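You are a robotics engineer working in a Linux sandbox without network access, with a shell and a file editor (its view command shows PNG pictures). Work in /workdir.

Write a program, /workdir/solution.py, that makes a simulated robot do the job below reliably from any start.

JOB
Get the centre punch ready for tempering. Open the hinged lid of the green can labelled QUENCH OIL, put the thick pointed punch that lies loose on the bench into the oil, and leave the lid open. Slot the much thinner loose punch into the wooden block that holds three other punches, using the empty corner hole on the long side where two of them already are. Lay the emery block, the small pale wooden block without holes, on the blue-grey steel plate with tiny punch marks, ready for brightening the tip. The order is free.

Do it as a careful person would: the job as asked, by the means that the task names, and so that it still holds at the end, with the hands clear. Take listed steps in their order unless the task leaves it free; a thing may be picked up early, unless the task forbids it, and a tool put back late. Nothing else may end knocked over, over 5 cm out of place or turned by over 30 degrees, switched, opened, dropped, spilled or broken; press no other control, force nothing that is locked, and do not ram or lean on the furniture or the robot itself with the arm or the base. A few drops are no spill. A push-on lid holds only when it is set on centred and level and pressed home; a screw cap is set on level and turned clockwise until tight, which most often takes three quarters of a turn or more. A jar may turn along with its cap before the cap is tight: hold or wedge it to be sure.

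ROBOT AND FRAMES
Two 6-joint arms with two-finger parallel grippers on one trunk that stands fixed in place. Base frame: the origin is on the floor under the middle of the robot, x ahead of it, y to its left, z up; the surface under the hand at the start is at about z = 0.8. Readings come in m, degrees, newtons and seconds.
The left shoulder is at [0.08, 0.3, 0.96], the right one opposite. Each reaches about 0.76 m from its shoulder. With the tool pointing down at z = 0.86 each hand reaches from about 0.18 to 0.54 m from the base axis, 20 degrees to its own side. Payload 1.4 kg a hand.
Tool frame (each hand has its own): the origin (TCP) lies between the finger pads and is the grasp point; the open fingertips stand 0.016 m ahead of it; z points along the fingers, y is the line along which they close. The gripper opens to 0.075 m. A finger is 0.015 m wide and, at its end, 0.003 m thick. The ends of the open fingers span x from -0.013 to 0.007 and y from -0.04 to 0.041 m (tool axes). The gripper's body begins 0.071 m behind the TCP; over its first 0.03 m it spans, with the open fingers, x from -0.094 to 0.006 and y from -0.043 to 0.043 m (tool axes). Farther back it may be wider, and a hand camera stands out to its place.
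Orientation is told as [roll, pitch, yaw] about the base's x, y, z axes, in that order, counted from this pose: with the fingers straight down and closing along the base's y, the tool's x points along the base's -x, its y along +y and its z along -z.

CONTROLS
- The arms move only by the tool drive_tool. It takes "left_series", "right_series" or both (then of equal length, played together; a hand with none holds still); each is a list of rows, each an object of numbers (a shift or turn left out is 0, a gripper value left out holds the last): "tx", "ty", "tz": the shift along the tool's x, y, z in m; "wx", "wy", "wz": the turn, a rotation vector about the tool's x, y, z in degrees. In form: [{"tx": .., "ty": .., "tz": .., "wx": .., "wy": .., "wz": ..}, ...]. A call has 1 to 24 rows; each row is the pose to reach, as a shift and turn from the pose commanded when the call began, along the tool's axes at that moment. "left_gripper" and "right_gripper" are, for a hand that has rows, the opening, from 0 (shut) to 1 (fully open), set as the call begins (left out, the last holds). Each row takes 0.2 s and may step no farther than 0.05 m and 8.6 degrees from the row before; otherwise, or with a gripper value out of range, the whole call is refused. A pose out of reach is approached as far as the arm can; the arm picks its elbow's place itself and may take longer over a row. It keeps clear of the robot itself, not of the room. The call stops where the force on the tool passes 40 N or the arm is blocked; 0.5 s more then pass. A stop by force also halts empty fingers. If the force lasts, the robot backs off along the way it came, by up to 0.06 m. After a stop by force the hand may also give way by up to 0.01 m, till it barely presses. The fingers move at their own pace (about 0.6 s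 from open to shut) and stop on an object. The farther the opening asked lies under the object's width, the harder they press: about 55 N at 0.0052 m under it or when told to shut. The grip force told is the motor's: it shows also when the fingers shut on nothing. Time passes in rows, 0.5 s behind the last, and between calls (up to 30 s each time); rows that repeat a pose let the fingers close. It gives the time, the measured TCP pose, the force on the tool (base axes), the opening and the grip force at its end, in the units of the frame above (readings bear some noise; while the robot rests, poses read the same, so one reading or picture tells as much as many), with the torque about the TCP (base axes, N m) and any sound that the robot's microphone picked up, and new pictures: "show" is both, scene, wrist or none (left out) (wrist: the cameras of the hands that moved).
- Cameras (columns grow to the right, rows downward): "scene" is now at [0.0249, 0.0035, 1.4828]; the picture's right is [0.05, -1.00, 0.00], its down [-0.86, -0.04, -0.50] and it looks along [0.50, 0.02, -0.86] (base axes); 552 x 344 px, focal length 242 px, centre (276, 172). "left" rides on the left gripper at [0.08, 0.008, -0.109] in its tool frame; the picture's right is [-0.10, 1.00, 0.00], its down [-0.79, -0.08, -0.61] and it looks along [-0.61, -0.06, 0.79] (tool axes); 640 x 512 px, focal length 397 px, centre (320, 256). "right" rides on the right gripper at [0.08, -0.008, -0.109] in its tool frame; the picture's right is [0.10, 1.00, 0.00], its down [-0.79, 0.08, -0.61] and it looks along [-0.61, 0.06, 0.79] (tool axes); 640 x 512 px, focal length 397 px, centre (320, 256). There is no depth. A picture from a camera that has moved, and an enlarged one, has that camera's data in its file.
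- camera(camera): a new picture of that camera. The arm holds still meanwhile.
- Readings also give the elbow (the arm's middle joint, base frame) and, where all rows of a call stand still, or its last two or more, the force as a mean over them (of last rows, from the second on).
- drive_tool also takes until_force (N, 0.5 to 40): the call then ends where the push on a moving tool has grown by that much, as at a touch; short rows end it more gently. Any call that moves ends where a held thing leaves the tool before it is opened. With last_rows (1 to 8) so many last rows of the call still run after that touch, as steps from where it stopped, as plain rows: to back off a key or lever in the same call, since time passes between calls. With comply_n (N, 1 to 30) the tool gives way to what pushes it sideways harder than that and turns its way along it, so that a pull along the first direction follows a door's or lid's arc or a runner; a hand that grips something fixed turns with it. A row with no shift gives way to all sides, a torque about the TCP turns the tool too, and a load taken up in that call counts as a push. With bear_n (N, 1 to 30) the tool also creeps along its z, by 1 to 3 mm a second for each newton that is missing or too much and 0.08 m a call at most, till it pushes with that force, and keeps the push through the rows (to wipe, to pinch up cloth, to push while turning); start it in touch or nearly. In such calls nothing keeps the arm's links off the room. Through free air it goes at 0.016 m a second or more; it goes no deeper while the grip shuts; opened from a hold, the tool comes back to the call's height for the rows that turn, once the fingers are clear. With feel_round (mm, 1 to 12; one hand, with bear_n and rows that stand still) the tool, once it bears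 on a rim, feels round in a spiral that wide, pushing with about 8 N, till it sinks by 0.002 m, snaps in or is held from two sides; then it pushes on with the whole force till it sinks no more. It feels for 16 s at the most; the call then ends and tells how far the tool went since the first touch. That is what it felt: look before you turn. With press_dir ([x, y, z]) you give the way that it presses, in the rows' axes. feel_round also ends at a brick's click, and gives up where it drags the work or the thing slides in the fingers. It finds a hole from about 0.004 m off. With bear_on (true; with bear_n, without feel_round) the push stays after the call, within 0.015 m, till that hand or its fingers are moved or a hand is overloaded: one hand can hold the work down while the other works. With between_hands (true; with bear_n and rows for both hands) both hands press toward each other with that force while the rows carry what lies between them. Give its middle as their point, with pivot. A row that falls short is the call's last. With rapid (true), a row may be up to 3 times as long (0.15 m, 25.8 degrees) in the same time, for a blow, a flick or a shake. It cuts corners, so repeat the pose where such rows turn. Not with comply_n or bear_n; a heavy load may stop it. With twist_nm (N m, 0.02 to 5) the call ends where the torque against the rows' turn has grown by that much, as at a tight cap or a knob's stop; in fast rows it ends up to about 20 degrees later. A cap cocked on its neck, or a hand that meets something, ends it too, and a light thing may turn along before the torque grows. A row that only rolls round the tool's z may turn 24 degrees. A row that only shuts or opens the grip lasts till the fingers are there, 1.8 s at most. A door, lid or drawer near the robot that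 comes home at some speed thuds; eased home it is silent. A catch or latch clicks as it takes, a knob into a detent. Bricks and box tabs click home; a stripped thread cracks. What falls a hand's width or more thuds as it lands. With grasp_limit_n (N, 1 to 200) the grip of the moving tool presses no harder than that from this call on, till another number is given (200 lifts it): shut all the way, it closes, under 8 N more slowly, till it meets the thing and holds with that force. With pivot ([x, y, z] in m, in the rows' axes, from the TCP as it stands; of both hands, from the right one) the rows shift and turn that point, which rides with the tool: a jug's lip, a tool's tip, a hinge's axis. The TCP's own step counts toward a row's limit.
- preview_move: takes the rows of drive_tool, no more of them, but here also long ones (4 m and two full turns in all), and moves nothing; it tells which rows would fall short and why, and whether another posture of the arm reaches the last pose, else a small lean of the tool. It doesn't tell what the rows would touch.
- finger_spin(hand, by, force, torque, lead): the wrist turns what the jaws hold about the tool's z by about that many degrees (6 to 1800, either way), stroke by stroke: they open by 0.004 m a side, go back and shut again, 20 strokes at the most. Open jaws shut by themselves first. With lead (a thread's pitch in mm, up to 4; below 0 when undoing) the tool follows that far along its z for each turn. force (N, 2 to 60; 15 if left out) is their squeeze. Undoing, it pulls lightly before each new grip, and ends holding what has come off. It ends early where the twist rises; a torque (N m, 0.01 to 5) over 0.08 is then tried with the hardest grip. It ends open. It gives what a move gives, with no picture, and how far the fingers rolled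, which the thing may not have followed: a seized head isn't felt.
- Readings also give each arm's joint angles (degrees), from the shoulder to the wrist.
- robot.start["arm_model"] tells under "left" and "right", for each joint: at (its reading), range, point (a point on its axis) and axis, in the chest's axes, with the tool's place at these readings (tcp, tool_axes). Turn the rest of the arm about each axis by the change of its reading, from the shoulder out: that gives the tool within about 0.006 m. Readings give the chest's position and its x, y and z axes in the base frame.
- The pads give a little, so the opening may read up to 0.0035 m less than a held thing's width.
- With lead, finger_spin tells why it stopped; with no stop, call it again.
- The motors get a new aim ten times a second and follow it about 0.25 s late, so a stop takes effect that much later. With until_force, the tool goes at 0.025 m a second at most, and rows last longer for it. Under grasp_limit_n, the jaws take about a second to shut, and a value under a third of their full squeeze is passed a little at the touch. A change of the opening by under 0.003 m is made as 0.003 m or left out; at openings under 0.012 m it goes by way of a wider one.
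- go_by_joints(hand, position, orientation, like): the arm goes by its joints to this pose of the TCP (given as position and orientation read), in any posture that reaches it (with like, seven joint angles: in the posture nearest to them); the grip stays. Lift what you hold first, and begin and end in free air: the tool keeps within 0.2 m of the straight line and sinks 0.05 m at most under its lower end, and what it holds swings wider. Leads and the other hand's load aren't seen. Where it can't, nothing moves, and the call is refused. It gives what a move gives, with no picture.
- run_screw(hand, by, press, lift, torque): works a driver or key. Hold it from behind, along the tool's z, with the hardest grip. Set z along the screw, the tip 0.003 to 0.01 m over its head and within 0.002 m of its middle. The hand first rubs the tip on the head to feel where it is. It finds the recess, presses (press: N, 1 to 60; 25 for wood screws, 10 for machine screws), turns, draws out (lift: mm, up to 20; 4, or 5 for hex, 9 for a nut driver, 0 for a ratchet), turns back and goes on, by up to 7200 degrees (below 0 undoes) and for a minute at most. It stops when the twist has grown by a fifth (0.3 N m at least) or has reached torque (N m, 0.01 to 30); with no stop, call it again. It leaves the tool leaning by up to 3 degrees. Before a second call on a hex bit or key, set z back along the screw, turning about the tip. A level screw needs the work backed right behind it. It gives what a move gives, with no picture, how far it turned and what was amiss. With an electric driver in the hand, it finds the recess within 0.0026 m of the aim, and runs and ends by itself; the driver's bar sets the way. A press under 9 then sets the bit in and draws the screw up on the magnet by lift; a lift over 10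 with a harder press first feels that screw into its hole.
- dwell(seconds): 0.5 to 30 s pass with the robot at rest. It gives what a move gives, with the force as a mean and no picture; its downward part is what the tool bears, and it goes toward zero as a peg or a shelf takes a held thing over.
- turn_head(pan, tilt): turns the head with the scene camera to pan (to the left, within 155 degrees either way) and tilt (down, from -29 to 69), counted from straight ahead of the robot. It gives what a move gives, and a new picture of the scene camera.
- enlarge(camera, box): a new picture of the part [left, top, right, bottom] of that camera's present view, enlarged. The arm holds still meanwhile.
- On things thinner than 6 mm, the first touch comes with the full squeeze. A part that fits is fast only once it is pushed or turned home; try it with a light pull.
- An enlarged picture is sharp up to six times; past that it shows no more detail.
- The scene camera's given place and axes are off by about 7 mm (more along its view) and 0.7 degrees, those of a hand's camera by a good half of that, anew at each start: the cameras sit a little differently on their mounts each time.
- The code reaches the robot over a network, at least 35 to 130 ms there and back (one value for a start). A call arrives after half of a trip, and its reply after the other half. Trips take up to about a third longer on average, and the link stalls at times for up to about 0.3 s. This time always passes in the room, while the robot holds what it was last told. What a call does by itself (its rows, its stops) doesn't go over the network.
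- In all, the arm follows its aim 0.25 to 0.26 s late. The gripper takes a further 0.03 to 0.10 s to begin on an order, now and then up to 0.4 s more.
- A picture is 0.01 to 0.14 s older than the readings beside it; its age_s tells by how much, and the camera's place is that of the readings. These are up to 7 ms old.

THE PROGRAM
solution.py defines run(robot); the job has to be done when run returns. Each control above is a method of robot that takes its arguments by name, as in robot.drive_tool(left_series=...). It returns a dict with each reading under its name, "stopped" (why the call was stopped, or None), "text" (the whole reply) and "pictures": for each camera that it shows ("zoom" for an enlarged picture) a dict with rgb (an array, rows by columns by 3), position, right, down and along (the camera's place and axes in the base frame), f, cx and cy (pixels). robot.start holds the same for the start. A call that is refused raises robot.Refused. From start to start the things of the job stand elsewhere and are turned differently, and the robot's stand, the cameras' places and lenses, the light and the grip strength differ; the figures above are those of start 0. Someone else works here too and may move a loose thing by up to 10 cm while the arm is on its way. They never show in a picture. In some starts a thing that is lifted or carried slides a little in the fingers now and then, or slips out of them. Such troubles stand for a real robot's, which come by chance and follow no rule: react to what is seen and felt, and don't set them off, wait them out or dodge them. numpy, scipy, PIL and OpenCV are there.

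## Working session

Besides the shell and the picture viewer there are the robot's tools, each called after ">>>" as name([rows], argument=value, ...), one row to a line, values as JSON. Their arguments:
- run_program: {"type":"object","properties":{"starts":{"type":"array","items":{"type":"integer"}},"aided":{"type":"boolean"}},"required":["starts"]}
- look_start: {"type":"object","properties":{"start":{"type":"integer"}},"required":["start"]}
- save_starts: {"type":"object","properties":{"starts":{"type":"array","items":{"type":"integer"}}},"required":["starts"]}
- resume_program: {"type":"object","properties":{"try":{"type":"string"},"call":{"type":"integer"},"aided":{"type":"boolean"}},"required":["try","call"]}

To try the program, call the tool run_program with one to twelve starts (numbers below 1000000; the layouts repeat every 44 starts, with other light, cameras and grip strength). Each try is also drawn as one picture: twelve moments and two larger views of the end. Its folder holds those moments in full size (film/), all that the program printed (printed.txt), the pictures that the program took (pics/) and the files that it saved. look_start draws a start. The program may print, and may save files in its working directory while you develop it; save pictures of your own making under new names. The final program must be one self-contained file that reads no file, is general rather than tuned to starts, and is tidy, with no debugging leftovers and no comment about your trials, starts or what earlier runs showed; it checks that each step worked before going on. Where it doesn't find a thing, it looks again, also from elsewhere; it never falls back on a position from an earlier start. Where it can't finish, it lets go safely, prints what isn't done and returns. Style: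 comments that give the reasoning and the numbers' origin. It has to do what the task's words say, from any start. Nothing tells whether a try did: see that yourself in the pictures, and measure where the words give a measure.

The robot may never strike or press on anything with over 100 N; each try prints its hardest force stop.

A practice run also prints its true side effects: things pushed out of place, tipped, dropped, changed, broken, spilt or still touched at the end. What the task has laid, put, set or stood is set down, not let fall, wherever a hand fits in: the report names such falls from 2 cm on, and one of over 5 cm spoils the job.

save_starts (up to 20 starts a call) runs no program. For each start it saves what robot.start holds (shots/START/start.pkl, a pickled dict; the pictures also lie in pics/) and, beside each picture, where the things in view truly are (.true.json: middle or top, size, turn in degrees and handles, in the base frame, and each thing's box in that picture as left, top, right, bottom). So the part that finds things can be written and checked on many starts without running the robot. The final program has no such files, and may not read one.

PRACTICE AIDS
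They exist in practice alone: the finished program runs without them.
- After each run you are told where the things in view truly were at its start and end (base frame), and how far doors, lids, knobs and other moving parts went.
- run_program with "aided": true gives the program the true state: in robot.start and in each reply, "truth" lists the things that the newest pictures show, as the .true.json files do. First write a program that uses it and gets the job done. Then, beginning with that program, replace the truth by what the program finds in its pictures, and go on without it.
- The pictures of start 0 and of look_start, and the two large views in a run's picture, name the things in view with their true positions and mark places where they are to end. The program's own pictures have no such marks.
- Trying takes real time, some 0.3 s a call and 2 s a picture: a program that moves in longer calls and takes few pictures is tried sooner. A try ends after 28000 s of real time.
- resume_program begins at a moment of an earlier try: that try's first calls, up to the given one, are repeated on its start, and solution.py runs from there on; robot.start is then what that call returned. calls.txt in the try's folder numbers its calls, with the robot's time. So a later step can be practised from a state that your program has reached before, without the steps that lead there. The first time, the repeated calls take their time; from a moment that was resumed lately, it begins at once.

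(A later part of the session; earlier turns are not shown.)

>>> run_program(starts=[44,45,46,56,57,58,59,60,61,63,65,67])

```text
start 44: the program ran to its end; ended at 373 s after 175 calls; force stops 0; side effects: none; picture: runs/035_start44/film.png
truly, at the start (base frame, m): quench can lid middle [0.556, 0.017, 0.986], turned to -0.0 degrees (shut 0.0, open 105.0); stout centre punch middle [0.377, 0.068, 0.811], turned 115.0 degrees; oil quench can middle [0.554, 0.017, 0.89], turned 86.0 degrees; medium pin punch middle [0.359, 0.298, 0.807], turned 58.0 degrees; second punch block hole top [0.488, 0.289, 0.812], turned -90.0 degrees; emery block middle [0.46, -0.255, 0.811], turned 135.0 degrees; scribed steel plate middle [0.699, -0.146, 0.806], turned 81.0 degrees; medium flat-nosed punch middle [0.53, 0.289, 0.877], turned -7.0 degrees; punch block middle [0.53, 0.31, 0.83], turned -90.0 degrees; short flat-nosed punch middle [0.572, 0.289, 0.872], turned -18.0 degrees; long flat-nosed punch middle [0.572, 0.331, 0.887], turned -17.0 degrees; punch drawer middle [0.52, 0.489, 0.692], slid to 0.0 (shut 0.0, open 0.33); abrasives drawer middle [0.52, -0.08, 0.692], slid to 0.0 (shut 0.0, open 0.33); wire brush middle [0.767, 0.409, 0.814], turned -86.0 degrees; forge gas knob middle [0.787, -0.288, 0.835], turned to 0.0 degrees (shut 0.0, open 160.0); rusty steel plate middle [0.76, -0.535, 0.805], turned -2.0 degrees
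truly, at the end (base frame, m): quench can lid middle [0.477, 0.022, 1.042], turned to 105.0 degrees (shut 0.0, open 105.0); oil quench can middle [0.554, 0.017, 0.89], turned 86.0 degrees; medium pin punch middle [0.482, 0.288, 0.872], turned 24.0 degrees; second punch block hole top [0.488, 0.289, 0.812], turned -90.0 degrees; emery block middle [0.7, -0.141, 0.823], turned -139.0 degrees; scribed steel plate middle [0.699, -0.146, 0.806], turned 81.0 degrees; vice screw bar middle [0.265, 0.875, 0.846], turned to 0.0 degrees (shut 0.0, open 200.0); vice jaw middle [0.34, 0.875, 0.87], slid to 0.0 (shut 0.0, open 0.08)
truly, parts that move: quench can lid turns from 0 (shut) to 105 (open) degrees: -0 at the start, -0 to 105 on the way, 105 at the end; punch drawer slides from 0 (shut) to 330 (open) mm: 0 at the start, 0 to 0 on the way, 0 at the end; abrasives drawer slides from 0 (shut) to 330 (open) mm: 0 at the start, 0 to 0 on the way, 0 at the end; forge gas knob turns from 0 (shut) to 160 (open) degrees: 0 at the start, 0 to 0 on the way, 0 at the end; vice jaw slides from 0 (shut) to 80 (open) mm: 0 at the start, 0 to 0 on the way, 0 at the end; vice screw bar turns from 0 (shut) to 200 (open) degrees: 0 at the start, 0 to 0 on the way, 0 at the end; bench grinder switch turns from -7 (shut) to 7 (open) degrees: -7 at the start, -7 to -7 on the way, -7 at the end; spark button slides from 0 (shut) to 6 (open) mm: -0 at the start, -0 to -0 on the way, -0 at the end
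The job is done.

start 45: the program ran to its end; ended at 364 s after 199 calls; force stops 0; side effects: none; picture: runs/035_start45/film.png
truly, at the start (base frame, m): quench can lid middle [0.679, -0.01, 0.986], turned to -0.0 degrees (shut 0.0, open 105.0); stout centre punch middle [0.443, -0.088, 0.811], turned -116.0 degrees; oil quench can middle [0.68, -0.008, 0.89], turned -24.0 degrees; medium pin punch middle [0.441, 0.057, 0.807], turned -91.0 degrees; second punch block hole top [0.488, 0.239, 0.812], turned -90.0 degrees; emery block middle [0.438, -0.242, 0.811], turned -22.0 degrees; scribed steel plate middle [0.693, -0.201, 0.806], turned -113.0 degrees; medium flat-nosed punch middle [0.53, 0.239, 0.877], turned -7.0 degrees; punch block middle [0.53, 0.26, 0.83], turned -90.0 degrees; long flat-nosed punch middle [0.572, 0.281, 0.887], turned -17.0 degrees; short flat-nosed punch middle [0.572, 0.239, 0.872], turned -18.0 degrees; punch drawer middle [0.52, 0.439, 0.692], slid to 0.0 (shut 0.0, open 0.33); abrasives drawer middle [0.52, -0.13, 0.692], slid to 0.0 (shut 0.0, open 0.33); wire brush middle [0.767, 0.359, 0.814], turned -86.0 degrees; forge gas knob middle [0.787, -0.338, 0.835], turned to 0.0 degrees (shut 0.0, open 160.0); beeswax tin middle [0.7, 0.6, 0.811], turned -90.0 degrees
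truly, at the end (base frame, m): quench can lid middle [0.711, 0.063, 1.042], turned to 105.0 degrees (shut 0.0, open 105.0); stout centre punch middle [0.688, 0.012, 0.862], turned -116.0 degrees; oil quench can middle [0.68, -0.008, 0.89], turned -24.0 degrees; medium pin punch middle [0.486, 0.24, 0.872], turned 57.0 degrees; second punch block hole top [0.488, 0.239, 0.812], turned -90.0 degrees; emery block middle [0.692, -0.196, 0.823], turned 48.0 degrees; scribed steel plate middle [0.693, -0.201, 0.806], turned -113.0 degrees; vice screw bar middle [0.265, 0.825, 0.846], turned to 0.0 degrees (shut 0.0, open 200.0); vice jaw middle [0.34, 0.825, 0.87], slid to 0.0 (shut 0.0, open 0.08)
truly, parts that move: quench can lid turns from 0 (shut) to 105 (open) degrees: -0 at the start, -0 to 105 on the way, 105 at the end; punch drawer slides from 0 (shut) to 330 (open) mm: 0 at the start, 0 to 0 on the way, 0 at the end; abrasives drawer slides from 0 (shut) to 330 (open) mm: 0 at the start, 0 to 0 on the way, 0 at the end; forge gas knob turns from 0 (shut) to 160 (open) degrees: 0 at the start, 0 to 0 on the way, 0 at the end; vice screw bar turns from 0 (shut) to 200 (open) degrees: 0 at the start, 0 to 0 on the way, 0 at the end; vice jaw slides from 0 (shut) to 80 (open) mm: 0 at the start, 0 to 0 on the way, 0 at the end; forge door turns from 0 (shut) to 110 (open) degrees: 0 at the start, 0 to 0 on the way, 0 at the end; spark button slides from 0 (shut) to 6 (open) mm: -0 at the start, -0 to -0 on the way, -0 at the end
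The job is done.

start 46: the program ran to its end; ended at 361 s after 202 calls; force stops 0; side effects: none; picture: runs/035_start46/film.png
truly, at the start (base frame, m): quench can lid middle [0.744, 0.078, 0.986], turned to -0.0 degrees (shut 0.0, open 105.0); stout centre punch middle [0.432, -0.076, 0.811], turned 56.0 degrees; oil quench can middle [0.745, 0.08, 0.89], turned -41.0 degrees; medium pin punch middle [0.511, 0.076, 0.807], turned -73.0 degrees; second punch block hole top [0.538, 0.239, 0.812], turned -90.0 degrees; emery block middle [0.45, -0.209, 0.811], turned -158.0 degrees; scribed steel plate middle [0.666, -0.15, 0.806], turned 10.0 degrees; medium flat-nosed punch middle [0.58, 0.239, 0.877], turned -7.0 degrees; punch block middle [0.58, 0.26, 0.83], turned -90.0 degrees; long flat-nosed punch middle [0.622, 0.281, 0.887], turned -17.0 degrees; short flat-nosed punch middle [0.622, 0.239, 0.872], turned -18.0 degrees; punch drawer middle [0.57, 0.439, 0.692], slid to 0.0 (shut 0.0, open 0.33); abrasives drawer middle [0.57, -0.13, 0.692], slid to 0.0 (shut 0.0, open 0.33); wire brush middle [0.817, 0.359, 0.814], turned -86.0 degrees; forge gas knob middle [0.837, -0.338, 0.835], turned to 0.0 degrees (shut 0.0, open 160.0)
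truly, at the end (base frame, m): quench can lid middle [0.796, 0.138, 1.042], turned to 105.0 degrees (shut 0.0, open 105.0); stout centre punch middle [0.741, 0.078, 0.866], turned -136.0 degrees; oil quench can middle [0.745, 0.08, 0.89], turned -41.0 degrees; medium pin punch middle [0.537, 0.237, 0.872], turned 90.0 degrees; second punch block hole top [0.538, 0.239, 0.812], turned -90.0 degrees; emery block middle [0.666, -0.151, 0.823], turned -170.0 degrees; scribed steel plate middle [0.666, -0.15, 0.806], turned 10.0 degrees; vice screw bar middle [0.315, 0.825, 0.846], turned to 0.0 degrees (shut 0.0, open 200.0); vice jaw middle [0.39, 0.825, 0.87], slid to 0.0 (shut 0.0, open 0.08)
truly, parts that move: quench can lid turns from 0 (shut) to 105 (open) degrees: -0 at the start, -0 to 105 on the way, 105 at the end; punch drawer slides from 0 (shut) to 330 (open) mm: 0 at the start, 0 to 0 on the way, 0 at the end; abrasives drawer slides from 0 (shut) to 330 (open) mm: 0 at the start, 0 to 0 on the way, 0 at the end; forge gas knob turns from 0 (shut) to 160 (open) degrees: 0 at the start, 0 to 0 on the way, 0 at the end; vice screw bar turns from 0 (shut) to 200 (open) degrees: 0 at the start, 0 to 0 on the way, 0 at the end; vice jaw slides from 0 (shut) to 80 (open) mm: 0 at the start, 0 to 0 on the way, 0 at the end; forge door turns from 0 (shut) to 110 (open) degrees: 0 at the start, 0 to 0 on the way, 0 at the end; spark button slides from 0 (shut) to 6 (open) mm: -0 at the start, -0 to -0 on the way, -0 at the end
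The job is done.

start 56: the program ran to its end; ended at 433 s after 217 calls; force stops 0; side effects: none; picture: runs/035_start56/film.png
truly, at the start (base frame, m): quench can lid middle [0.636, -0.034, 0.986], turned to -0.0 degrees (shut 0.0, open 105.0); stout centre punch middle [0.483, -0.07, 0.811], turned 117.0 degrees; oil quench can middle [0.634, -0.033, 0.89], turned 56.0 degrees; medium pin punch middle [0.42, 0.188, 0.807], turned -104.0 degrees; second punch block hole top [0.538, 0.189, 0.812], turned -90.0 degrees; emery block middle [0.427, -0.213, 0.811], turned 40.0 degrees; scribed steel plate middle [0.669, -0.228, 0.806], turned 4.0 degrees; punch block middle [0.58, 0.21, 0.83], turned -90.0 degrees; medium flat-nosed punch middle [0.58, 0.189, 0.877], turned -7.0 degrees; long flat-nosed punch middle [0.622, 0.231, 0.887], turned -17.0 degrees; short flat-nosed punch middle [0.622, 0.189, 0.872], turned -18.0 degrees; punch drawer middle [0.57, 0.389, 0.692], slid to 0.0 (shut 0.0, open 0.33); abrasives drawer middle [0.57, -0.18, 0.692], slid to 0.0 (shut 0.0, open 0.33); wire brush middle [0.817, 0.309, 0.814], turned -86.0 degrees; beeswax tin middle [0.75, 0.55, 0.811], turned -90.0 degrees
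truly, at the end (base frame, m): quench can lid middle [0.57, 0.01, 1.042], turned to 105.0 degrees (shut 0.0, open 105.0); oil quench can middle [0.634, -0.033, 0.89], turned 56.0 degrees; medium pin punch middle [0.534, 0.189, 0.872], turned 52.0 degrees; second punch block hole top [0.538, 0.189, 0.812], turned -90.0 degrees; emery block middle [0.665, -0.229, 0.823], turned 5.0 degrees; scribed steel plate middle [0.669, -0.228, 0.806], turned 4.0 degrees; vice screw bar middle [0.315, 0.775, 0.846], turned to 0.0 degrees (shut 0.0, open 200.0); vice jaw middle [0.39, 0.775, 0.87], slid to 0.0 (shut 0.0, open 0.08)
truly, parts that move: quench can lid turns from 0 (shut) to 105 (open) degrees: -0 at the start, -0 to 105 on the way, 105 at the end; punch drawer slides from 0 (shut) to 330 (open) mm: 0 at the start, 0 to 0 on the way, 0 at the end; abrasives drawer slides from 0 (shut) to 330 (open) mm: 0 at the start, 0 to 0 on the way, 0 at the end; vice screw bar turns from 0 (shut) to 200 (open) degrees: 0 at the start, 0 to 0 on the way, 0 at the end; vice jaw slides from 0 (shut) to 80 (open) mm: 0 at the start, 0 to 0 on the way, 0 at the end; bench grinder switch turns from -7 (shut) to 7 (open) degrees: -7 at the start, -7 to -7 on the way, -7 at the end; spark button slides from 0 (shut) to 6 (open) mm: -0 at the start, -0 to -0 on the way, -0 at the end; forge gas knob turns from 0 (shut) to 160 (open) degrees: 0 at the start, 0 to 0 on the way, 0 at the end
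Looking again: the emery block is not where it was
Looking again: the right arm was stopped on its way: stopped in row 8 (right hand): the held thing left the tool; the commanded pose is now the measured one
The job is done.

start 57: the program ran to its end; ended at 387 s after 210 calls; force stops 0; side effects: none; picture: runs/035_start57/film.png
truly, at the start (base frame, m): quench can lid middle [0.67, -0.007, 0.986], turned to -0.0 degrees (shut 0.0, open 105.0); stout centre punch middle [0.362, -0.062, 0.811], turned 125.0 degrees; oil quench can middle [0.671, -0.005, 0.89], turned -34.0 degrees; medium pin punch middle [0.379, 0.074, 0.807], turned 107.0 degrees; second punch block hole top [0.488, 0.189, 0.812], turned -90.0 degrees; emery block middle [0.399, -0.282, 0.811], turned -70.0 degrees; scribed steel plate middle [0.703, -0.172, 0.806], turned 99.0 degrees; punch block middle [0.53, 0.21, 0.83], turned -90.0 degrees; medium flat-nosed punch middle [0.53, 0.189, 0.877], turned -7.0 degrees; long flat-nosed punch middle [0.572, 0.231, 0.887], turned -17.0 degrees; short flat-nosed punch middle [0.572, 0.189, 0.872], turned -18.0 degrees; punch drawer middle [0.52, 0.389, 0.692], slid to 0.0 (shut 0.0, open 0.33); abrasives drawer middle [0.52, -0.18, 0.692], slid to 0.0 (shut 0.0, open 0.33); wire brush middle [0.767, 0.309, 0.814], turned -86.0 degrees; beeswax tin middle [0.7, 0.55, 0.811], turned -90.0 degrees; felt wax pad middle [0.63, 0.64, 0.813]
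truly, at the end (base frame, m): quench can lid middle [0.714, 0.059, 1.042], turned to 105.0 degrees (shut 0.0, open 105.0); stout centre punch middle [0.67, -0.003, 0.842], turned 71.0 degrees; oil quench can middle [0.671, -0.005, 0.89], turned -34.0 degrees; medium pin punch middle [0.484, 0.187, 0.872], turned 68.0 degrees; second punch block hole top [0.488, 0.189, 0.812], turned -90.0 degrees; emery block middle [0.702, -0.171, 0.823], turned 39.0 degrees; scribed steel plate middle [0.703, -0.172, 0.806], turned 99.0 degrees; vice screw bar middle [0.265, 0.775, 0.846], turned to 0.0 degrees (shut 0.0, open 200.0); vice jaw middle [0.34, 0.775, 0.87], slid to 0.0 (shut 0.0, open 0.08)
truly, parts that move: quench can lid turns from 0 (shut) to 105 (open) degrees: -0 at the start, -0 to 105 on the way, 105 at the end; punch drawer slides from 0 (shut) to 330 (open) mm: 0 at the start, 0 to 0 on the way, 0 at the end; abrasives drawer slides from 0 (shut) to 330 (open) mm: 0 at the start, 0 to 0 on the way, 0 at the end; vice screw bar turns from 0 (shut) to 200 (open) degrees: 0 at the start, 0 to 0 on the way, 0 at the end; vice jaw slides from 0 (shut) to 80 (open) mm: 0 at the start, 0 to 0 on the way, 0 at the end; bench grinder switch turns from -7 (shut) to 7 (open) degrees: -7 at the start, -7 to -7 on the way, -7 at the end; forge gas knob turns from 0 (shut) to 160 (open) degrees: 0 at the start, 0 to 0 on the way, 0 at the end; forge door turns from 0 (shut) to 110 (open) degrees: 0 at the start, 0 to 0 on the way, 0 at the end
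Looking again: the emery block is not where it was
The job is done.

start 58: the program ran to its end; ended at 374 s after 191 calls; force stops 0; side effects: none; picture: runs/035_start58/film.png
truly, at the start (base frame, m): quench can lid middle [0.57, 0.273, 0.986], turned to -0.0 degrees (shut 0.0, open 105.0); stout centre punch middle [0.417, 0.25, 0.811], turned -79.0 degrees; oil quench can middle [0.568, 0.272, 0.89], turned 111.0 degrees; medium pin punch middle [0.347, 0.488, 0.807], turned -89.0 degrees; emery block middle [0.611, 0.072, 0.811], turned 88.0 degrees; scribed steel plate middle [0.73, 0.179, 0.806], turned 116.0 degrees; abrasives drawer middle [0.52, 0.17, 0.692], slid to 0.0 (shut 0.0, open 0.33); punch block middle [0.53, 0.56, 0.83], turned -90.0 degrees; rusty steel plate middle [0.76, -0.285, 0.805], turned -2.0 degrees; spark button middle [0.785, -0.1, 0.833], slid to -0.0 (shut 0.0, open 0.006)
truly, at the end (base frame, m): quench can lid middle [0.502, 0.246, 1.044], turned to 99.0 degrees (shut 0.0, open 105.0); stout centre punch middle [0.59, 0.272, 0.862], turned 170.0 degrees; oil quench can middle [0.568, 0.272, 0.89], turned 111.0 degrees; medium pin punch middle [0.481, 0.535, 0.872], turned -2.0 degrees; second punch block hole top [0.488, 0.539, 0.812], turned -90.0 degrees; emery block middle [0.733, 0.179, 0.823], turned -175.0 degrees; scribed steel plate middle [0.73, 0.179, 0.806], turned 116.0 degrees; medium flat-nosed punch middle [0.53, 0.539, 0.877], turned -30.0 degrees; punch block middle [0.53, 0.56, 0.83], turned -90.0 degrees; long flat-nosed punch middle [0.572, 0.581, 0.887], turned -48.0 degrees; short flat-nosed punch middle [0.572, 0.539, 0.872], turned -33.0 degrees
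truly, parts that move: quench can lid turns from 0 (shut) to 105 (open) degrees: -0 at the start, -0 to 99 on the way, 99 at the end; abrasives drawer slides from 0 (shut) to 330 (open) mm: 0 at the start, 0 to 0 on the way, 0 at the end; spark button slides from 0 (shut) to 6 (open) mm: -0 at the start, -0 to -0 on the way, -0 at the end; punch drawer slides from 0 (shut) to 330 (open) mm: 0 at the start, 0 to 0 on the way, 0 at the end; forge gas knob turns from 0 (shut) to 160 (open) degrees: 0 at the start, 0 to 0 on the way, 0 at the end; forge door turns from 0 (shut) to 110 (open) degrees: 0 at the start, 0 to 0 on the way, 0 at the end
Looking again: the emery block is not where it was
The job is done.

start 59: the program ran to its end; ended at 390 s after 202 calls; force stops 0; side effects: none; picture: runs/035_start59/film.png
truly, at the start (base frame, m): quench can lid middle [0.547, 0.018, 0.986], turned to -0.0 degrees (shut 0.0, open 105.0); stout centre punch middle [0.503, -0.176, 0.811], turned 112.0 degrees; oil quench can middle [0.547, 0.02, 0.89], turned 1.0 degrees; medium pin punch middle [0.428, 0.163, 0.807], turned -77.0 degrees; second punch block hole top [0.538, 0.189, 0.812], turned -90.0 degrees; emery block middle [0.408, -0.23, 0.811], turned -111.0 degrees; scribed steel plate middle [0.656, -0.167, 0.806], turned 171.0 degrees; punch block middle [0.58, 0.21, 0.83], turned -90.0 degrees; medium flat-nosed punch middle [0.58, 0.189, 0.877], turned -7.0 degrees; long flat-nosed punch middle [0.622, 0.231, 0.887], turned -17.0 degrees; short flat-nosed punch middle [0.622, 0.189, 0.872], turned -18.0 degrees; punch drawer middle [0.57, 0.389, 0.692], slid to 0.0 (shut 0.0, open 0.33); abrasives drawer middle [0.57, -0.18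, 0.692], slid to 0.0 (shut 0.0, open 0.33); wire brush middle [0.817, 0.309, 0.814], turned -86.0 degrees; beeswax tin middle [0.75, 0.55, 0.811], turned -90.0 degrees
truly, at the end (base frame, m): quench can lid middle [0.546, 0.097, 1.042], turned to 105.0 degrees (shut 0.0, open 105.0); oil quench can middle [0.547, 0.02, 0.89], turned 1.0 degrees; medium pin punch middle [0.532, 0.191, 0.872], turned 25.0 degrees; second punch block hole top [0.538, 0.189, 0.812], turned -90.0 degrees; emery block middle [0.652, -0.168, 0.823], turned 170.0 degrees; scribed steel plate middle [0.656, -0.167, 0.806], turned 171.0 degrees; vice screw bar middle [0.315, 0.775, 0.846], turned to 0.0 degrees (shut 0.0, open 200.0); vice jaw middle [0.39, 0.775, 0.87], slid to 0.0 (shut 0.0, open 0.08)
truly, parts that move: quench can lid turns from 0 (shut) to 105 (open) degrees: -0 at the start, -0 to 105 on the way, 105 at the end; punch drawer slides from 0 (shut) to 330 (open) mm: 0 at the start, 0 to 0 on the way, 0 at the end; abrasives drawer slides from 0 (shut) to 330 (open) mm: 0 at the start, 0 to 0 on the way, 0 at the end; vice screw bar turns from 0 (shut) to 200 (open) degrees: 0 at the start, 0 to 0 on the way, 0 at the end; vice jaw slides from 0 (shut) to 80 (open) mm: 0 at the start, 0 to 0 on the way, 0 at the end; bench grinder switch turns from -7 (shut) to 7 (open) degrees: -7 at the start, -7 to -7 on the way, -7 at the end; forge gas knob turns from 0 (shut) to 160 (open) degrees: 0 at the start, 0 to 0 on the way, 0 at the end; spark button slides from 0 (shut) to 6 (open) mm: -0 at the start, -0 to -0 on the way, -0 at the end
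The job is done.

start 60: the program ran to its end; ended at 373 s after 197 calls; force stops 0; side effects: none; picture: runs/035_start60/film.png
truly, at the start (base frame, m): quench can lid middle [0.558, 0.087, 0.986], turned to -0.0 degrees (shut 0.0, open 105.0); stout centre punch middle [0.445, -0.027, 0.811], turned 95.0 degrees; oil quench can middle [0.56, 0.087, 0.89], turned -88.0 degrees; medium pin punch middle [0.37, 0.159, 0.807], turned 41.0 degrees; second punch block hole top [0.488, 0.239, 0.812], turned -90.0 degrees; emery block middle [0.449, -0.306, 0.811], turned 46.0 degrees; scribed steel plate middle [0.587, -0.176, 0.806], turned 161.0 degrees; medium flat-nosed punch middle [0.53, 0.239, 0.877], turned -7.0 degrees; punch block middle [0.53, 0.26, 0.83], turned -90.0 degrees; long flat-nosed punch middle [0.572, 0.281, 0.887], turned -17.0 degrees; short flat-nosed punch middle [0.572, 0.239, 0.872], turned -18.0 degrees; punch drawer middle [0.52, 0.439, 0.692], slid to 0.0 (shut 0.0, open 0.33); abrasives drawer middle [0.52, -0.13, 0.692], slid to 0.0 (shut 0.0, open 0.33); wire brush middle [0.767, 0.359, 0.814], turned -86.0 degrees; forge gas knob middle [0.787, -0.338, 0.835], turned to 0.0 degrees (shut 0.0, open 160.0); beeswax tin middle [0.7, 0.6, 0.811], turned -90.0 degrees
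truly, at the end (base frame, m): quench can lid middle [0.637, 0.09, 1.042], turned to 105.0 degrees (shut 0.0, open 105.0); stout centre punch middle [0.569, 0.107, 0.862], turned -113.0 degrees; oil quench can middle [0.56, 0.087, 0.89], turned -88.0 degrees; medium pin punch middle [0.483, 0.235, 0.872], turned 122.0 degrees; second punch block hole top [0.488, 0.239, 0.812], turned -90.0 degrees; emery block middle [0.59, -0.176, 0.823], turned -20.0 degrees; scribed steel plate middle [0.587, -0.176, 0.806], turned 161.0 degrees; vice screw bar middle [0.265, 0.825, 0.846], turned to 0.0 degrees (shut 0.0, open 200.0); vice jaw middle [0.34, 0.825, 0.87], slid to 0.0 (shut 0.0, open 0.08)
truly, parts that move: quench can lid turns from 0 (shut) to 105 (open) degrees: -0 at the start, -0 to 105 on the way, 105 at the end; punch drawer slides from 0 (shut) to 330 (open) mm: 0 at the start, 0 to 0 on the way, 0 at the end; abrasives drawer slides from 0 (shut) to 330 (open) mm: 0 at the start, 0 to 0 on the way, 0 at the end; forge gas knob turns from 0 (shut) to 160 (open) degrees: 0 at the start, 0 to 0 on the way, 0 at the end; vice screw bar turns from 0 (shut) to 200 (open) degrees: 0 at the start, 0 to 0 on the way, 0 at the end; vice jaw slides from 0 (shut) to 80 (open) mm: 0 at the start, 0 to 0 on the way, 0 at the end; bench grinder wheels turns from 0 (shut) to 180 (open) degrees: 0 at the start, 0 to 0 on the way, 0 at the end; bench grinder switch turns from -7 (shut) to 7 (open) degrees: -7 at the start, -7 to -7 on the way, -7 at the end
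The job is done.

start 61: the program ran to its end; ended at 359 s after 178 calls; force stops 0; side effects: none; picture: runs/035_start61/film.png
truly, at the start (base frame, m): quench can lid middle [0.45, 0.208, 0.986], turned to -0.0 degrees (shut 0.0, open 105.0); stout centre punch middle [0.316, 0.065, 0.811], turned 46.0 degrees; oil quench can middle [0.448, 0.209, 0.89], turned 74.0 degrees; medium pin punch middle [0.324, 0.416, 0.807], turned -144.0 degrees; emery block middle [0.424, -0.117, 0.811], turned 30.0 degrees; scribed steel plate middle [0.653, 0.128, 0.806], turned 42.0 degrees; punch block middle [0.48, 0.41, 0.83], turned -90.0 degrees; long flat-nosed punch middle [0.522, 0.431, 0.887], turned -17.0 degrees; rusty steel plate middle [0.71, -0.435, 0.805], turned -2.0 degrees; forge gas knob middle [0.737, -0.188, 0.835], turned to 0.0 degrees (shut 0.0, open 160.0); abrasives drawer middle [0.47, 0.02, 0.692], slid to 0.0 (shut 0.0, open 0.33); punch drawer middle [0.47, 0.589, 0.692], slid to 0.0 (shut 0.0, open 0.33); forge door middle [0.808, -0.245, 0.982], turned to 0.0 degrees (shut 0.0, open 110.0)
truly, at the end (base frame, m): quench can lid middle [0.374, 0.23, 1.042], turned to 105.0 degrees (shut 0.0, open 105.0); stout centre punch middle [0.445, 0.211, 0.843], turned -136.0 degrees; oil quench can middle [0.448, 0.209, 0.89], turned 74.0 degrees; medium pin punch middle [0.434, 0.394, 0.872], turned -37.0 degrees; second punch block hole top [0.438, 0.389, 0.812], turned -90.0 degrees; emery block middle [0.65, 0.128, 0.823], turned 23.0 degrees; scribed steel plate middle [0.653, 0.128, 0.806], turned 42.0 degrees; medium flat-nosed punch middle [0.48, 0.389, 0.877], turned -36.0 degrees; long flat-nosed punch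 middle [0.522, 0.431, 0.887], turned -31.0 degrees; punch block middle [0.48, 0.41, 0.83], turned -90.0 degrees; short flat-nosed punch middle [0.522, 0.389, 0.872], turned -33.0 degrees
truly, parts that move: quench can lid turns from 0 (shut) to 105 (open) degrees: -0 at the start, -0 to 105 on the way, 105 at the end; forge gas knob turns from 0 (shut) to 160 (open) degrees: 0 at the start, 0 to 0 on the way, 0 at the end; abrasives drawer slides from 0 (shut) to 330 (open) mm: 0 at the start, 0 to 0 on the way, 0 at the end; punch drawer slides from 0 (shut) to 330 (open) mm: 0 at the start, 0 to 0 on the way, 0 at the end; forge door turns from 0 (shut) to 110 (open) degrees: 0 at the start, 0 to 0 on the way, 0 at the end; vice jaw slides from 0 (shut) to 80 (open) mm: 0 at the start, 0 to 0 on the way, 0 at the end; spark button slides from 0 (shut) to 6 (open) mm: -0 at the start, -0 to -0 on the way, -0 at the end; vice screw bar turns from 0 (shut) to 200 (open) degrees: 0 at the start, 0 to 0 on the way, 0 at the end
The job is done.

start 63: the program ran to its end; ended at 378 s after 196 calls; force stops 0; side effects: none; picture: runs/035_start63/film.png
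truly, at the start (base frame, m): quench can lid middle [0.514, 0.038, 0.986], turned to -0.0 degrees (shut 0.0, open 105.0); stout centre punch middle [0.381, -0.09, 0.811], turned 28.0 degrees; oil quench can middle [0.515, 0.04, 0.89], turned -25.0 degrees; medium pin punch middle [0.371, 0.249, 0.807], turned 64.0 degrees; second punch block hole top [0.488, 0.239, 0.812], turned -90.0 degrees; emery block middle [0.438, -0.218, 0.811], turned 108.0 degrees; scribed steel plate middle [0.643, -0.171, 0.806], turned 89.0 degrees; medium flat-nosed punch middle [0.53, 0.239, 0.877], turned -7.0 degrees; punch block middle [0.53, 0.26, 0.83], turned -90.0 degrees; long flat-nosed punch middle [0.572, 0.281, 0.887], turned -17.0 degrees; short flat-nosed punch middle [0.572, 0.239, 0.872], turned -18.0 degrees; punch drawer middle [0.52, 0.439, 0.692], slid to 0.0 (shut 0.0, open 0.33); abrasives drawer middle [0.52, -0.13, 0.692], slid to 0.0 (shut 0.0, open 0.33); wire brush middle [0.767, 0.359, 0.814], turned -86.0 degrees; forge gas knob middle [0.787, -0.338, 0.835], turned to 0.0 degrees (shut 0.0, open 160.0); beeswax tin middle [0.7, 0.6, 0.811], turned -90.0 degrees
truly, at the end (base frame, m): quench can lid middle [0.548, 0.11, 1.042], turned to 105.0 degrees (shut 0.0, open 105.0); stout centre punch middle [0.513, 0.041, 0.842], turned 131.0 degrees; oil quench can middle [0.515, 0.04, 0.89], turned -25.0 degrees; medium pin punch middle [0.482, 0.237, 0.872], turned 86.0 degrees; second punch block hole top [0.488, 0.239, 0.812], turned -90.0 degrees; emery block middle [0.641, -0.173, 0.823], turned -121.0 degrees; scribed steel plate middle [0.643, -0.171, 0.806], turned 89.0 degrees; vice screw bar middle [0.265, 0.825, 0.846], turned to 0.0 degrees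 (shut 0.0, open 200.0); vice jaw middle [0.34, 0.825, 0.87], slid to 0.0 (shut 0.0, open 0.08)
truly, parts that move: quench can lid turns from 0 (shut) to 105 (open) degrees: -0 at the start, -0 to 105 on the way, 105 at the end; punch drawer slides from 0 (shut) to 330 (open) mm: 0 at the start, 0 to 0 on the way, 0 at the end; abrasives drawer slides from 0 (shut) to 330 (open) mm: 0 at the start, 0 to 0 on the way, 0 at the end; forge gas knob turns from 0 (shut) to 160 (open) degrees: 0 at the start, 0 to 0 on the way, 0 at the end; vice screw bar turns from 0 (shut) to 200 (open) degrees: 0 at the start, 0 to 0 on the way, 0 at the end; vice jaw slides from 0 (shut) to 80 (open) mm: 0 at the start, 0 to 0 on the way, 0 at the end; bench grinder switch turns from -7 (shut) to 7 (open) degrees: -7 at the start, -7 to -7 on the way, -7 at the end; forge door turns from 0 (shut) to 110 (open) degrees: 0 at the start, 0 to 0 on the way, 0 at the end
The job is done.

start 65: the program ran to its end; ended at 373 s after 199 calls; force stops 0; side effects: none; picture: runs/035_start65/film.png
truly, at the start (base frame, m): quench can lid middle [0.477, 0.101, 0.986], turned to -0.0 degrees (shut 0.0, open 105.0); stout centre punch middle [0.464, -0.068, 0.811], turned 34.0 degrees; oil quench can middle [0.477, 0.099, 0.89], turned -167.0 degrees; medium pin punch middle [0.343, 0.175, 0.807], turned 59.0 degrees; second punch block hole top [0.438, 0.289, 0.812], turned -90.0 degrees; emery block middle [0.424, -0.246, 0.811], turned -161.0 degrees; scribed steel plate middle [0.626, -0.075, 0.806], turned 168.0 degrees; medium flat-nosed punch middle [0.48, 0.289, 0.877], turned -7.0 degrees; punch block middle [0.48, 0.31, 0.83], turned -90.0 degrees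; long flat-nosed punch middle [0.522, 0.331, 0.887], turned -17.0 degrees; punch drawer middle [0.47, 0.489, 0.692], slid to 0.0 (shut 0.0, open 0.33); abrasives drawer middle [0.47, -0.08, 0.692], slid to 0.0 (shut 0.0, open 0.33); wire brush middle [0.717, 0.409, 0.814], turned -86.0 degrees; forge gas knob middle [0.737, -0.288, 0.835], turned to 0.0 degrees (shut 0.0, open 160.0); rusty steel plate middle [0.71, -0.535, 0.805], turned -2.0 degrees; forge door middle [0.808, -0.345, 0.982], turned to 0.0 degrees (shut 0.0, open 110.0)
truly, at the end (base frame, m): quench can lid middle [0.494, 0.024, 1.042], turned to 105.0 degrees (shut 0.0, open 105.0); stout centre punch middle [0.473, 0.098, 0.843], turned -96.0 degrees; oil quench can middle [0.477, 0.099, 0.89], turned -167.0 degrees; medium pin punch middle [0.433, 0.287, 0.872], turned 115.0 degrees; emery block middle [0.626, -0.076, 0.823], turned 178.0 degrees; scribed steel plate middle [0.626, -0.075, 0.806], turned 168.0 degrees
truly, parts that move: quench can lid turns from 0 (shut) to 105 (open) degrees: -0 at the start, -0 to 105 on the way, 105 at the end; punch drawer slides from 0 (shut) to 330 (open) mm: 0 at the start, 0 to 0 on the way, 0 at the end; abrasives drawer slides from 0 (shut) to 330 (open) mm: 0 at the start, 0 to 0 on the way, 0 at the end; forge gas knob turns from 0 (shut) to 160 (open) degrees: 0 at the start, 0 to 0 on the way, 0 at the end; forge door turns from 0 (shut) to 110 (open) degrees: 0 at the start, 0 to 0 on the way, 0 at the end; spark button slides from 0 (shut) to 6 (open) mm: -0 at the start, -0 to -0 on the way, -0 at the end; vice jaw slides from 0 (shut) to 80 (open) mm: 0 at the start, 0 to 0 on the way, 0 at the end; vice screw bar turns from 0 (shut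) to 200 (open) degrees: 0 at the start, 0 to 0 on the way, 0 at the end
The job is done.

start 67: the program ran to its end; ended at 408 s after 201 calls; force stops 0; side effects: none; picture: runs/035_start67/film.png
truly, at the start (base frame, m): quench can lid middle [0.633, 0.168, 0.986], turned to -0.0 degrees (shut 0.0, open 105.0); stout centre punch middle [0.453, -0.006, 0.811], turned -6.0 degrees; oil quench can middle [0.631, 0.169, 0.89], turned 57.0 degrees; medium pin punch middle [0.425, 0.12, 0.807], turned -168.0 degrees; second punch block hole top [0.488, 0.289, 0.812], turned -90.0 degrees; emery block middle [0.469, -0.063, 0.811], turned -2.0 degrees; scribed steel plate middle [0.645, -0.059, 0.806], turned -71.0 degrees; medium flat-nosed punch middle [0.53, 0.289, 0.877], turned -7.0 degrees; punch block middle [0.53, 0.31, 0.83], turned -90.0 degrees; short flat-nosed punch middle [0.572, 0.289, 0.872], turned -18.0 degrees; long flat-nosed punch middle [0.572, 0.331, 0.887], turned -17.0 degrees; punch drawer middle [0.52, 0.489, 0.692], slid to 0.0 (shut 0.0, open 0.33); abrasives drawer middle [0.52, -0.08, 0.692], slid to 0.0 (shut 0.0, open 0.33); wire brush middle [0.767, 0.409, 0.814], turned -86.0 degrees; forge gas knob middle [0.787, -0.288, 0.835], turned to 0.0 degrees (shut 0.0, open 160.0); spark button middle [0.785, -0.35, 0.833], slid to -0.0 (shut 0.0, open 0.006)
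truly, at the end (base frame, m): quench can lid middle [0.566, 0.211, 1.042], turned to 105.0 degrees (shut 0.0, open 105.0); stout centre punch middle [0.617, 0.157, 0.861], turned 37.0 degrees; oil quench can middle [0.631, 0.169, 0.89], turned 57.0 degrees; medium pin punch middle [0.482, 0.284, 0.872], turned 103.0 degrees; second punch block hole top [0.488, 0.289, 0.812], turned -90.0 degrees; emery block middle [0.646, -0.062, 0.823], turned -61.0 degrees; scribed steel plate middle [0.645, -0.059, 0.806], turned -71.0 degrees; vice jaw middle [0.34, 0.875, 0.87], slid to 0.0 (shut 0.0, open 0.08)
truly, parts that move: quench can lid turns from 0 (shut) to 105 (open) degrees: -0 at the start, -0 to 105 on the way, 105 at the end; punch drawer slides from 0 (shut) to 330 (open) mm: 0 at the start, 0 to 0 on the way, 0 at the end; abrasives drawer slides from 0 (shut) to 330 (open) mm: 0 at the start, 0 to 0 on the way, 0 at the end; forge gas knob turns from 0 (shut) to 160 (open) degrees: 0 at the start, 0 to 0 on the way, 0 at the end; spark button slides from 0 (shut) to 6 (open) mm: -0 at the start, -0 to -0 on the way, -0 at the end; vice screw bar turns from 0 (shut) to 200 (open) degrees: 0 at the start, 0 to 0 on the way, 0 at the end; vice jaw slides from 0 (shut) to 80 (open) mm: 0 at the start, 0 to 0 on the way, 0 at the end; bench grinder switch turns from -7 (shut) to 7 (open) degrees: -7 at the start, -7 to -7 on the way, -7 at the end
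The job is done.
```

```bash
cd /workdir/runs/035_start56; grep -v enlarge calls.txt | awk '$2>130 && $2<290 {printf "%s:%s:%s ", $1, $2, substr($4,1,3)} END {print ""}'; ls film; ls pics | grep png | tr '\n' ' '
```

```text
60:130.1:dri 61:130.2:cam 62:136.2:dri 63:139.5:dri 64:139.6:cam 65:145.3:dri 66:145.4:cam 67:150.7:dri 68:150.8:cam 69:157.3:dri 70:158.9:dri 71:159.1:cam 72:163.7:dri 73:163.8:cam 74:172.5:dri 75:174.8:dri 76:175.6:dri 77:176.4:go_ 84:183.4:dri 85:188.4:dri 86:188.6:cam 87:191.7:dri 88:193.5:dri 89:193.6:cam 90:199.2:dri 91:200.5:dri 92:201.4:go_ 99:208.9:dri 100:214.1:dri 101:214.2:cam 102:217.3:dri 103:219.1:dri 104:219.2:cam 105:221.2:dri 106:222.7:dri 107:224.9:dri 108:227.6:dri 109:228.4:go_ 110:229.6:dri 111:231.7:dri 112:236.9:dri 113:237.9:dri 114:238.8:go_ 121:247.7:dri 122:253.4:dri 123:255.0:dri 124:255.1:cam 125:257.3:dri 126:258.9:dri 127:259.0:cam 128:261.1:dri 129:262.6:dri 130:264.8:dri 131:270.4:dri 132:271.2:dri 133:273.3:dri 134:274.3:dri 135:276.4:dri 136:281.9:dri 137:282.9:dri 138:284.0:dri 139:284.9:go_ 
00_0s.png
01_19s.png
02_44s.png
03_67s.png
04_95s.png
05_118s.png
06_157s.png
07_193s.png
08_253s.png
09_300s.png
10_371s.png
11_433s.png
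000_left.png 000_right.png 000_scene.png 012_scene.png 013_zoom.png 014_zoom.png 015_zoom.png 016_zoom.png 017_zoom.png 018_zoom.png 019_zoom.png 020_zoom.png 021_zoom.png 022_zoom.png 023_zoom.png 024_zoom.png 028_left.png 031_left.png 033_left.png 037_left.png 039_left.png 043_left.png 047_left.png 051_left.png 054_left.png 057_left.png 066_right.png 069_right.png 072_right.png 074_right.png 078_right.png 082_right.png 085_right.png 087_right.png 091_right.png 093_right.png 099_zoom.png 100_zoom.png 101_zoom.png 102_zoom.png 103_zoom.png 104_zoom.png 108_right.png 112_right.png 116_zoom.png 117_zoom.png 118_zoom.png 119_zoom.png 120_zoom.png 121_zoom.png 125_right.png 128_right.png 141_zoom.png 142_zoom.png 143_zoom.png 144_zoom.png 145_zoom.png 146_zoom.png 151_right.png 154_right.png 169_zoom.png 170_zoom.png 171_zoom.png 172_zoom.png 173_zoom.png 174_zoom.png 179_left.png 183_left.png 198_zoom.png 199_zoom.png 200_zoom.png 201_zoom.png 202_zoom.png 203_zoom.png 221_zoom.png 222_zoom.png 223_zoom.png 224_zoom.png 225_zoom.png 226_zoom.png 230_right.png 234_right.png 248_zoom.png 249_zoom.png 250_zoom.png 251_zoom.png 252_zoom.png 253_zoom.png 
```

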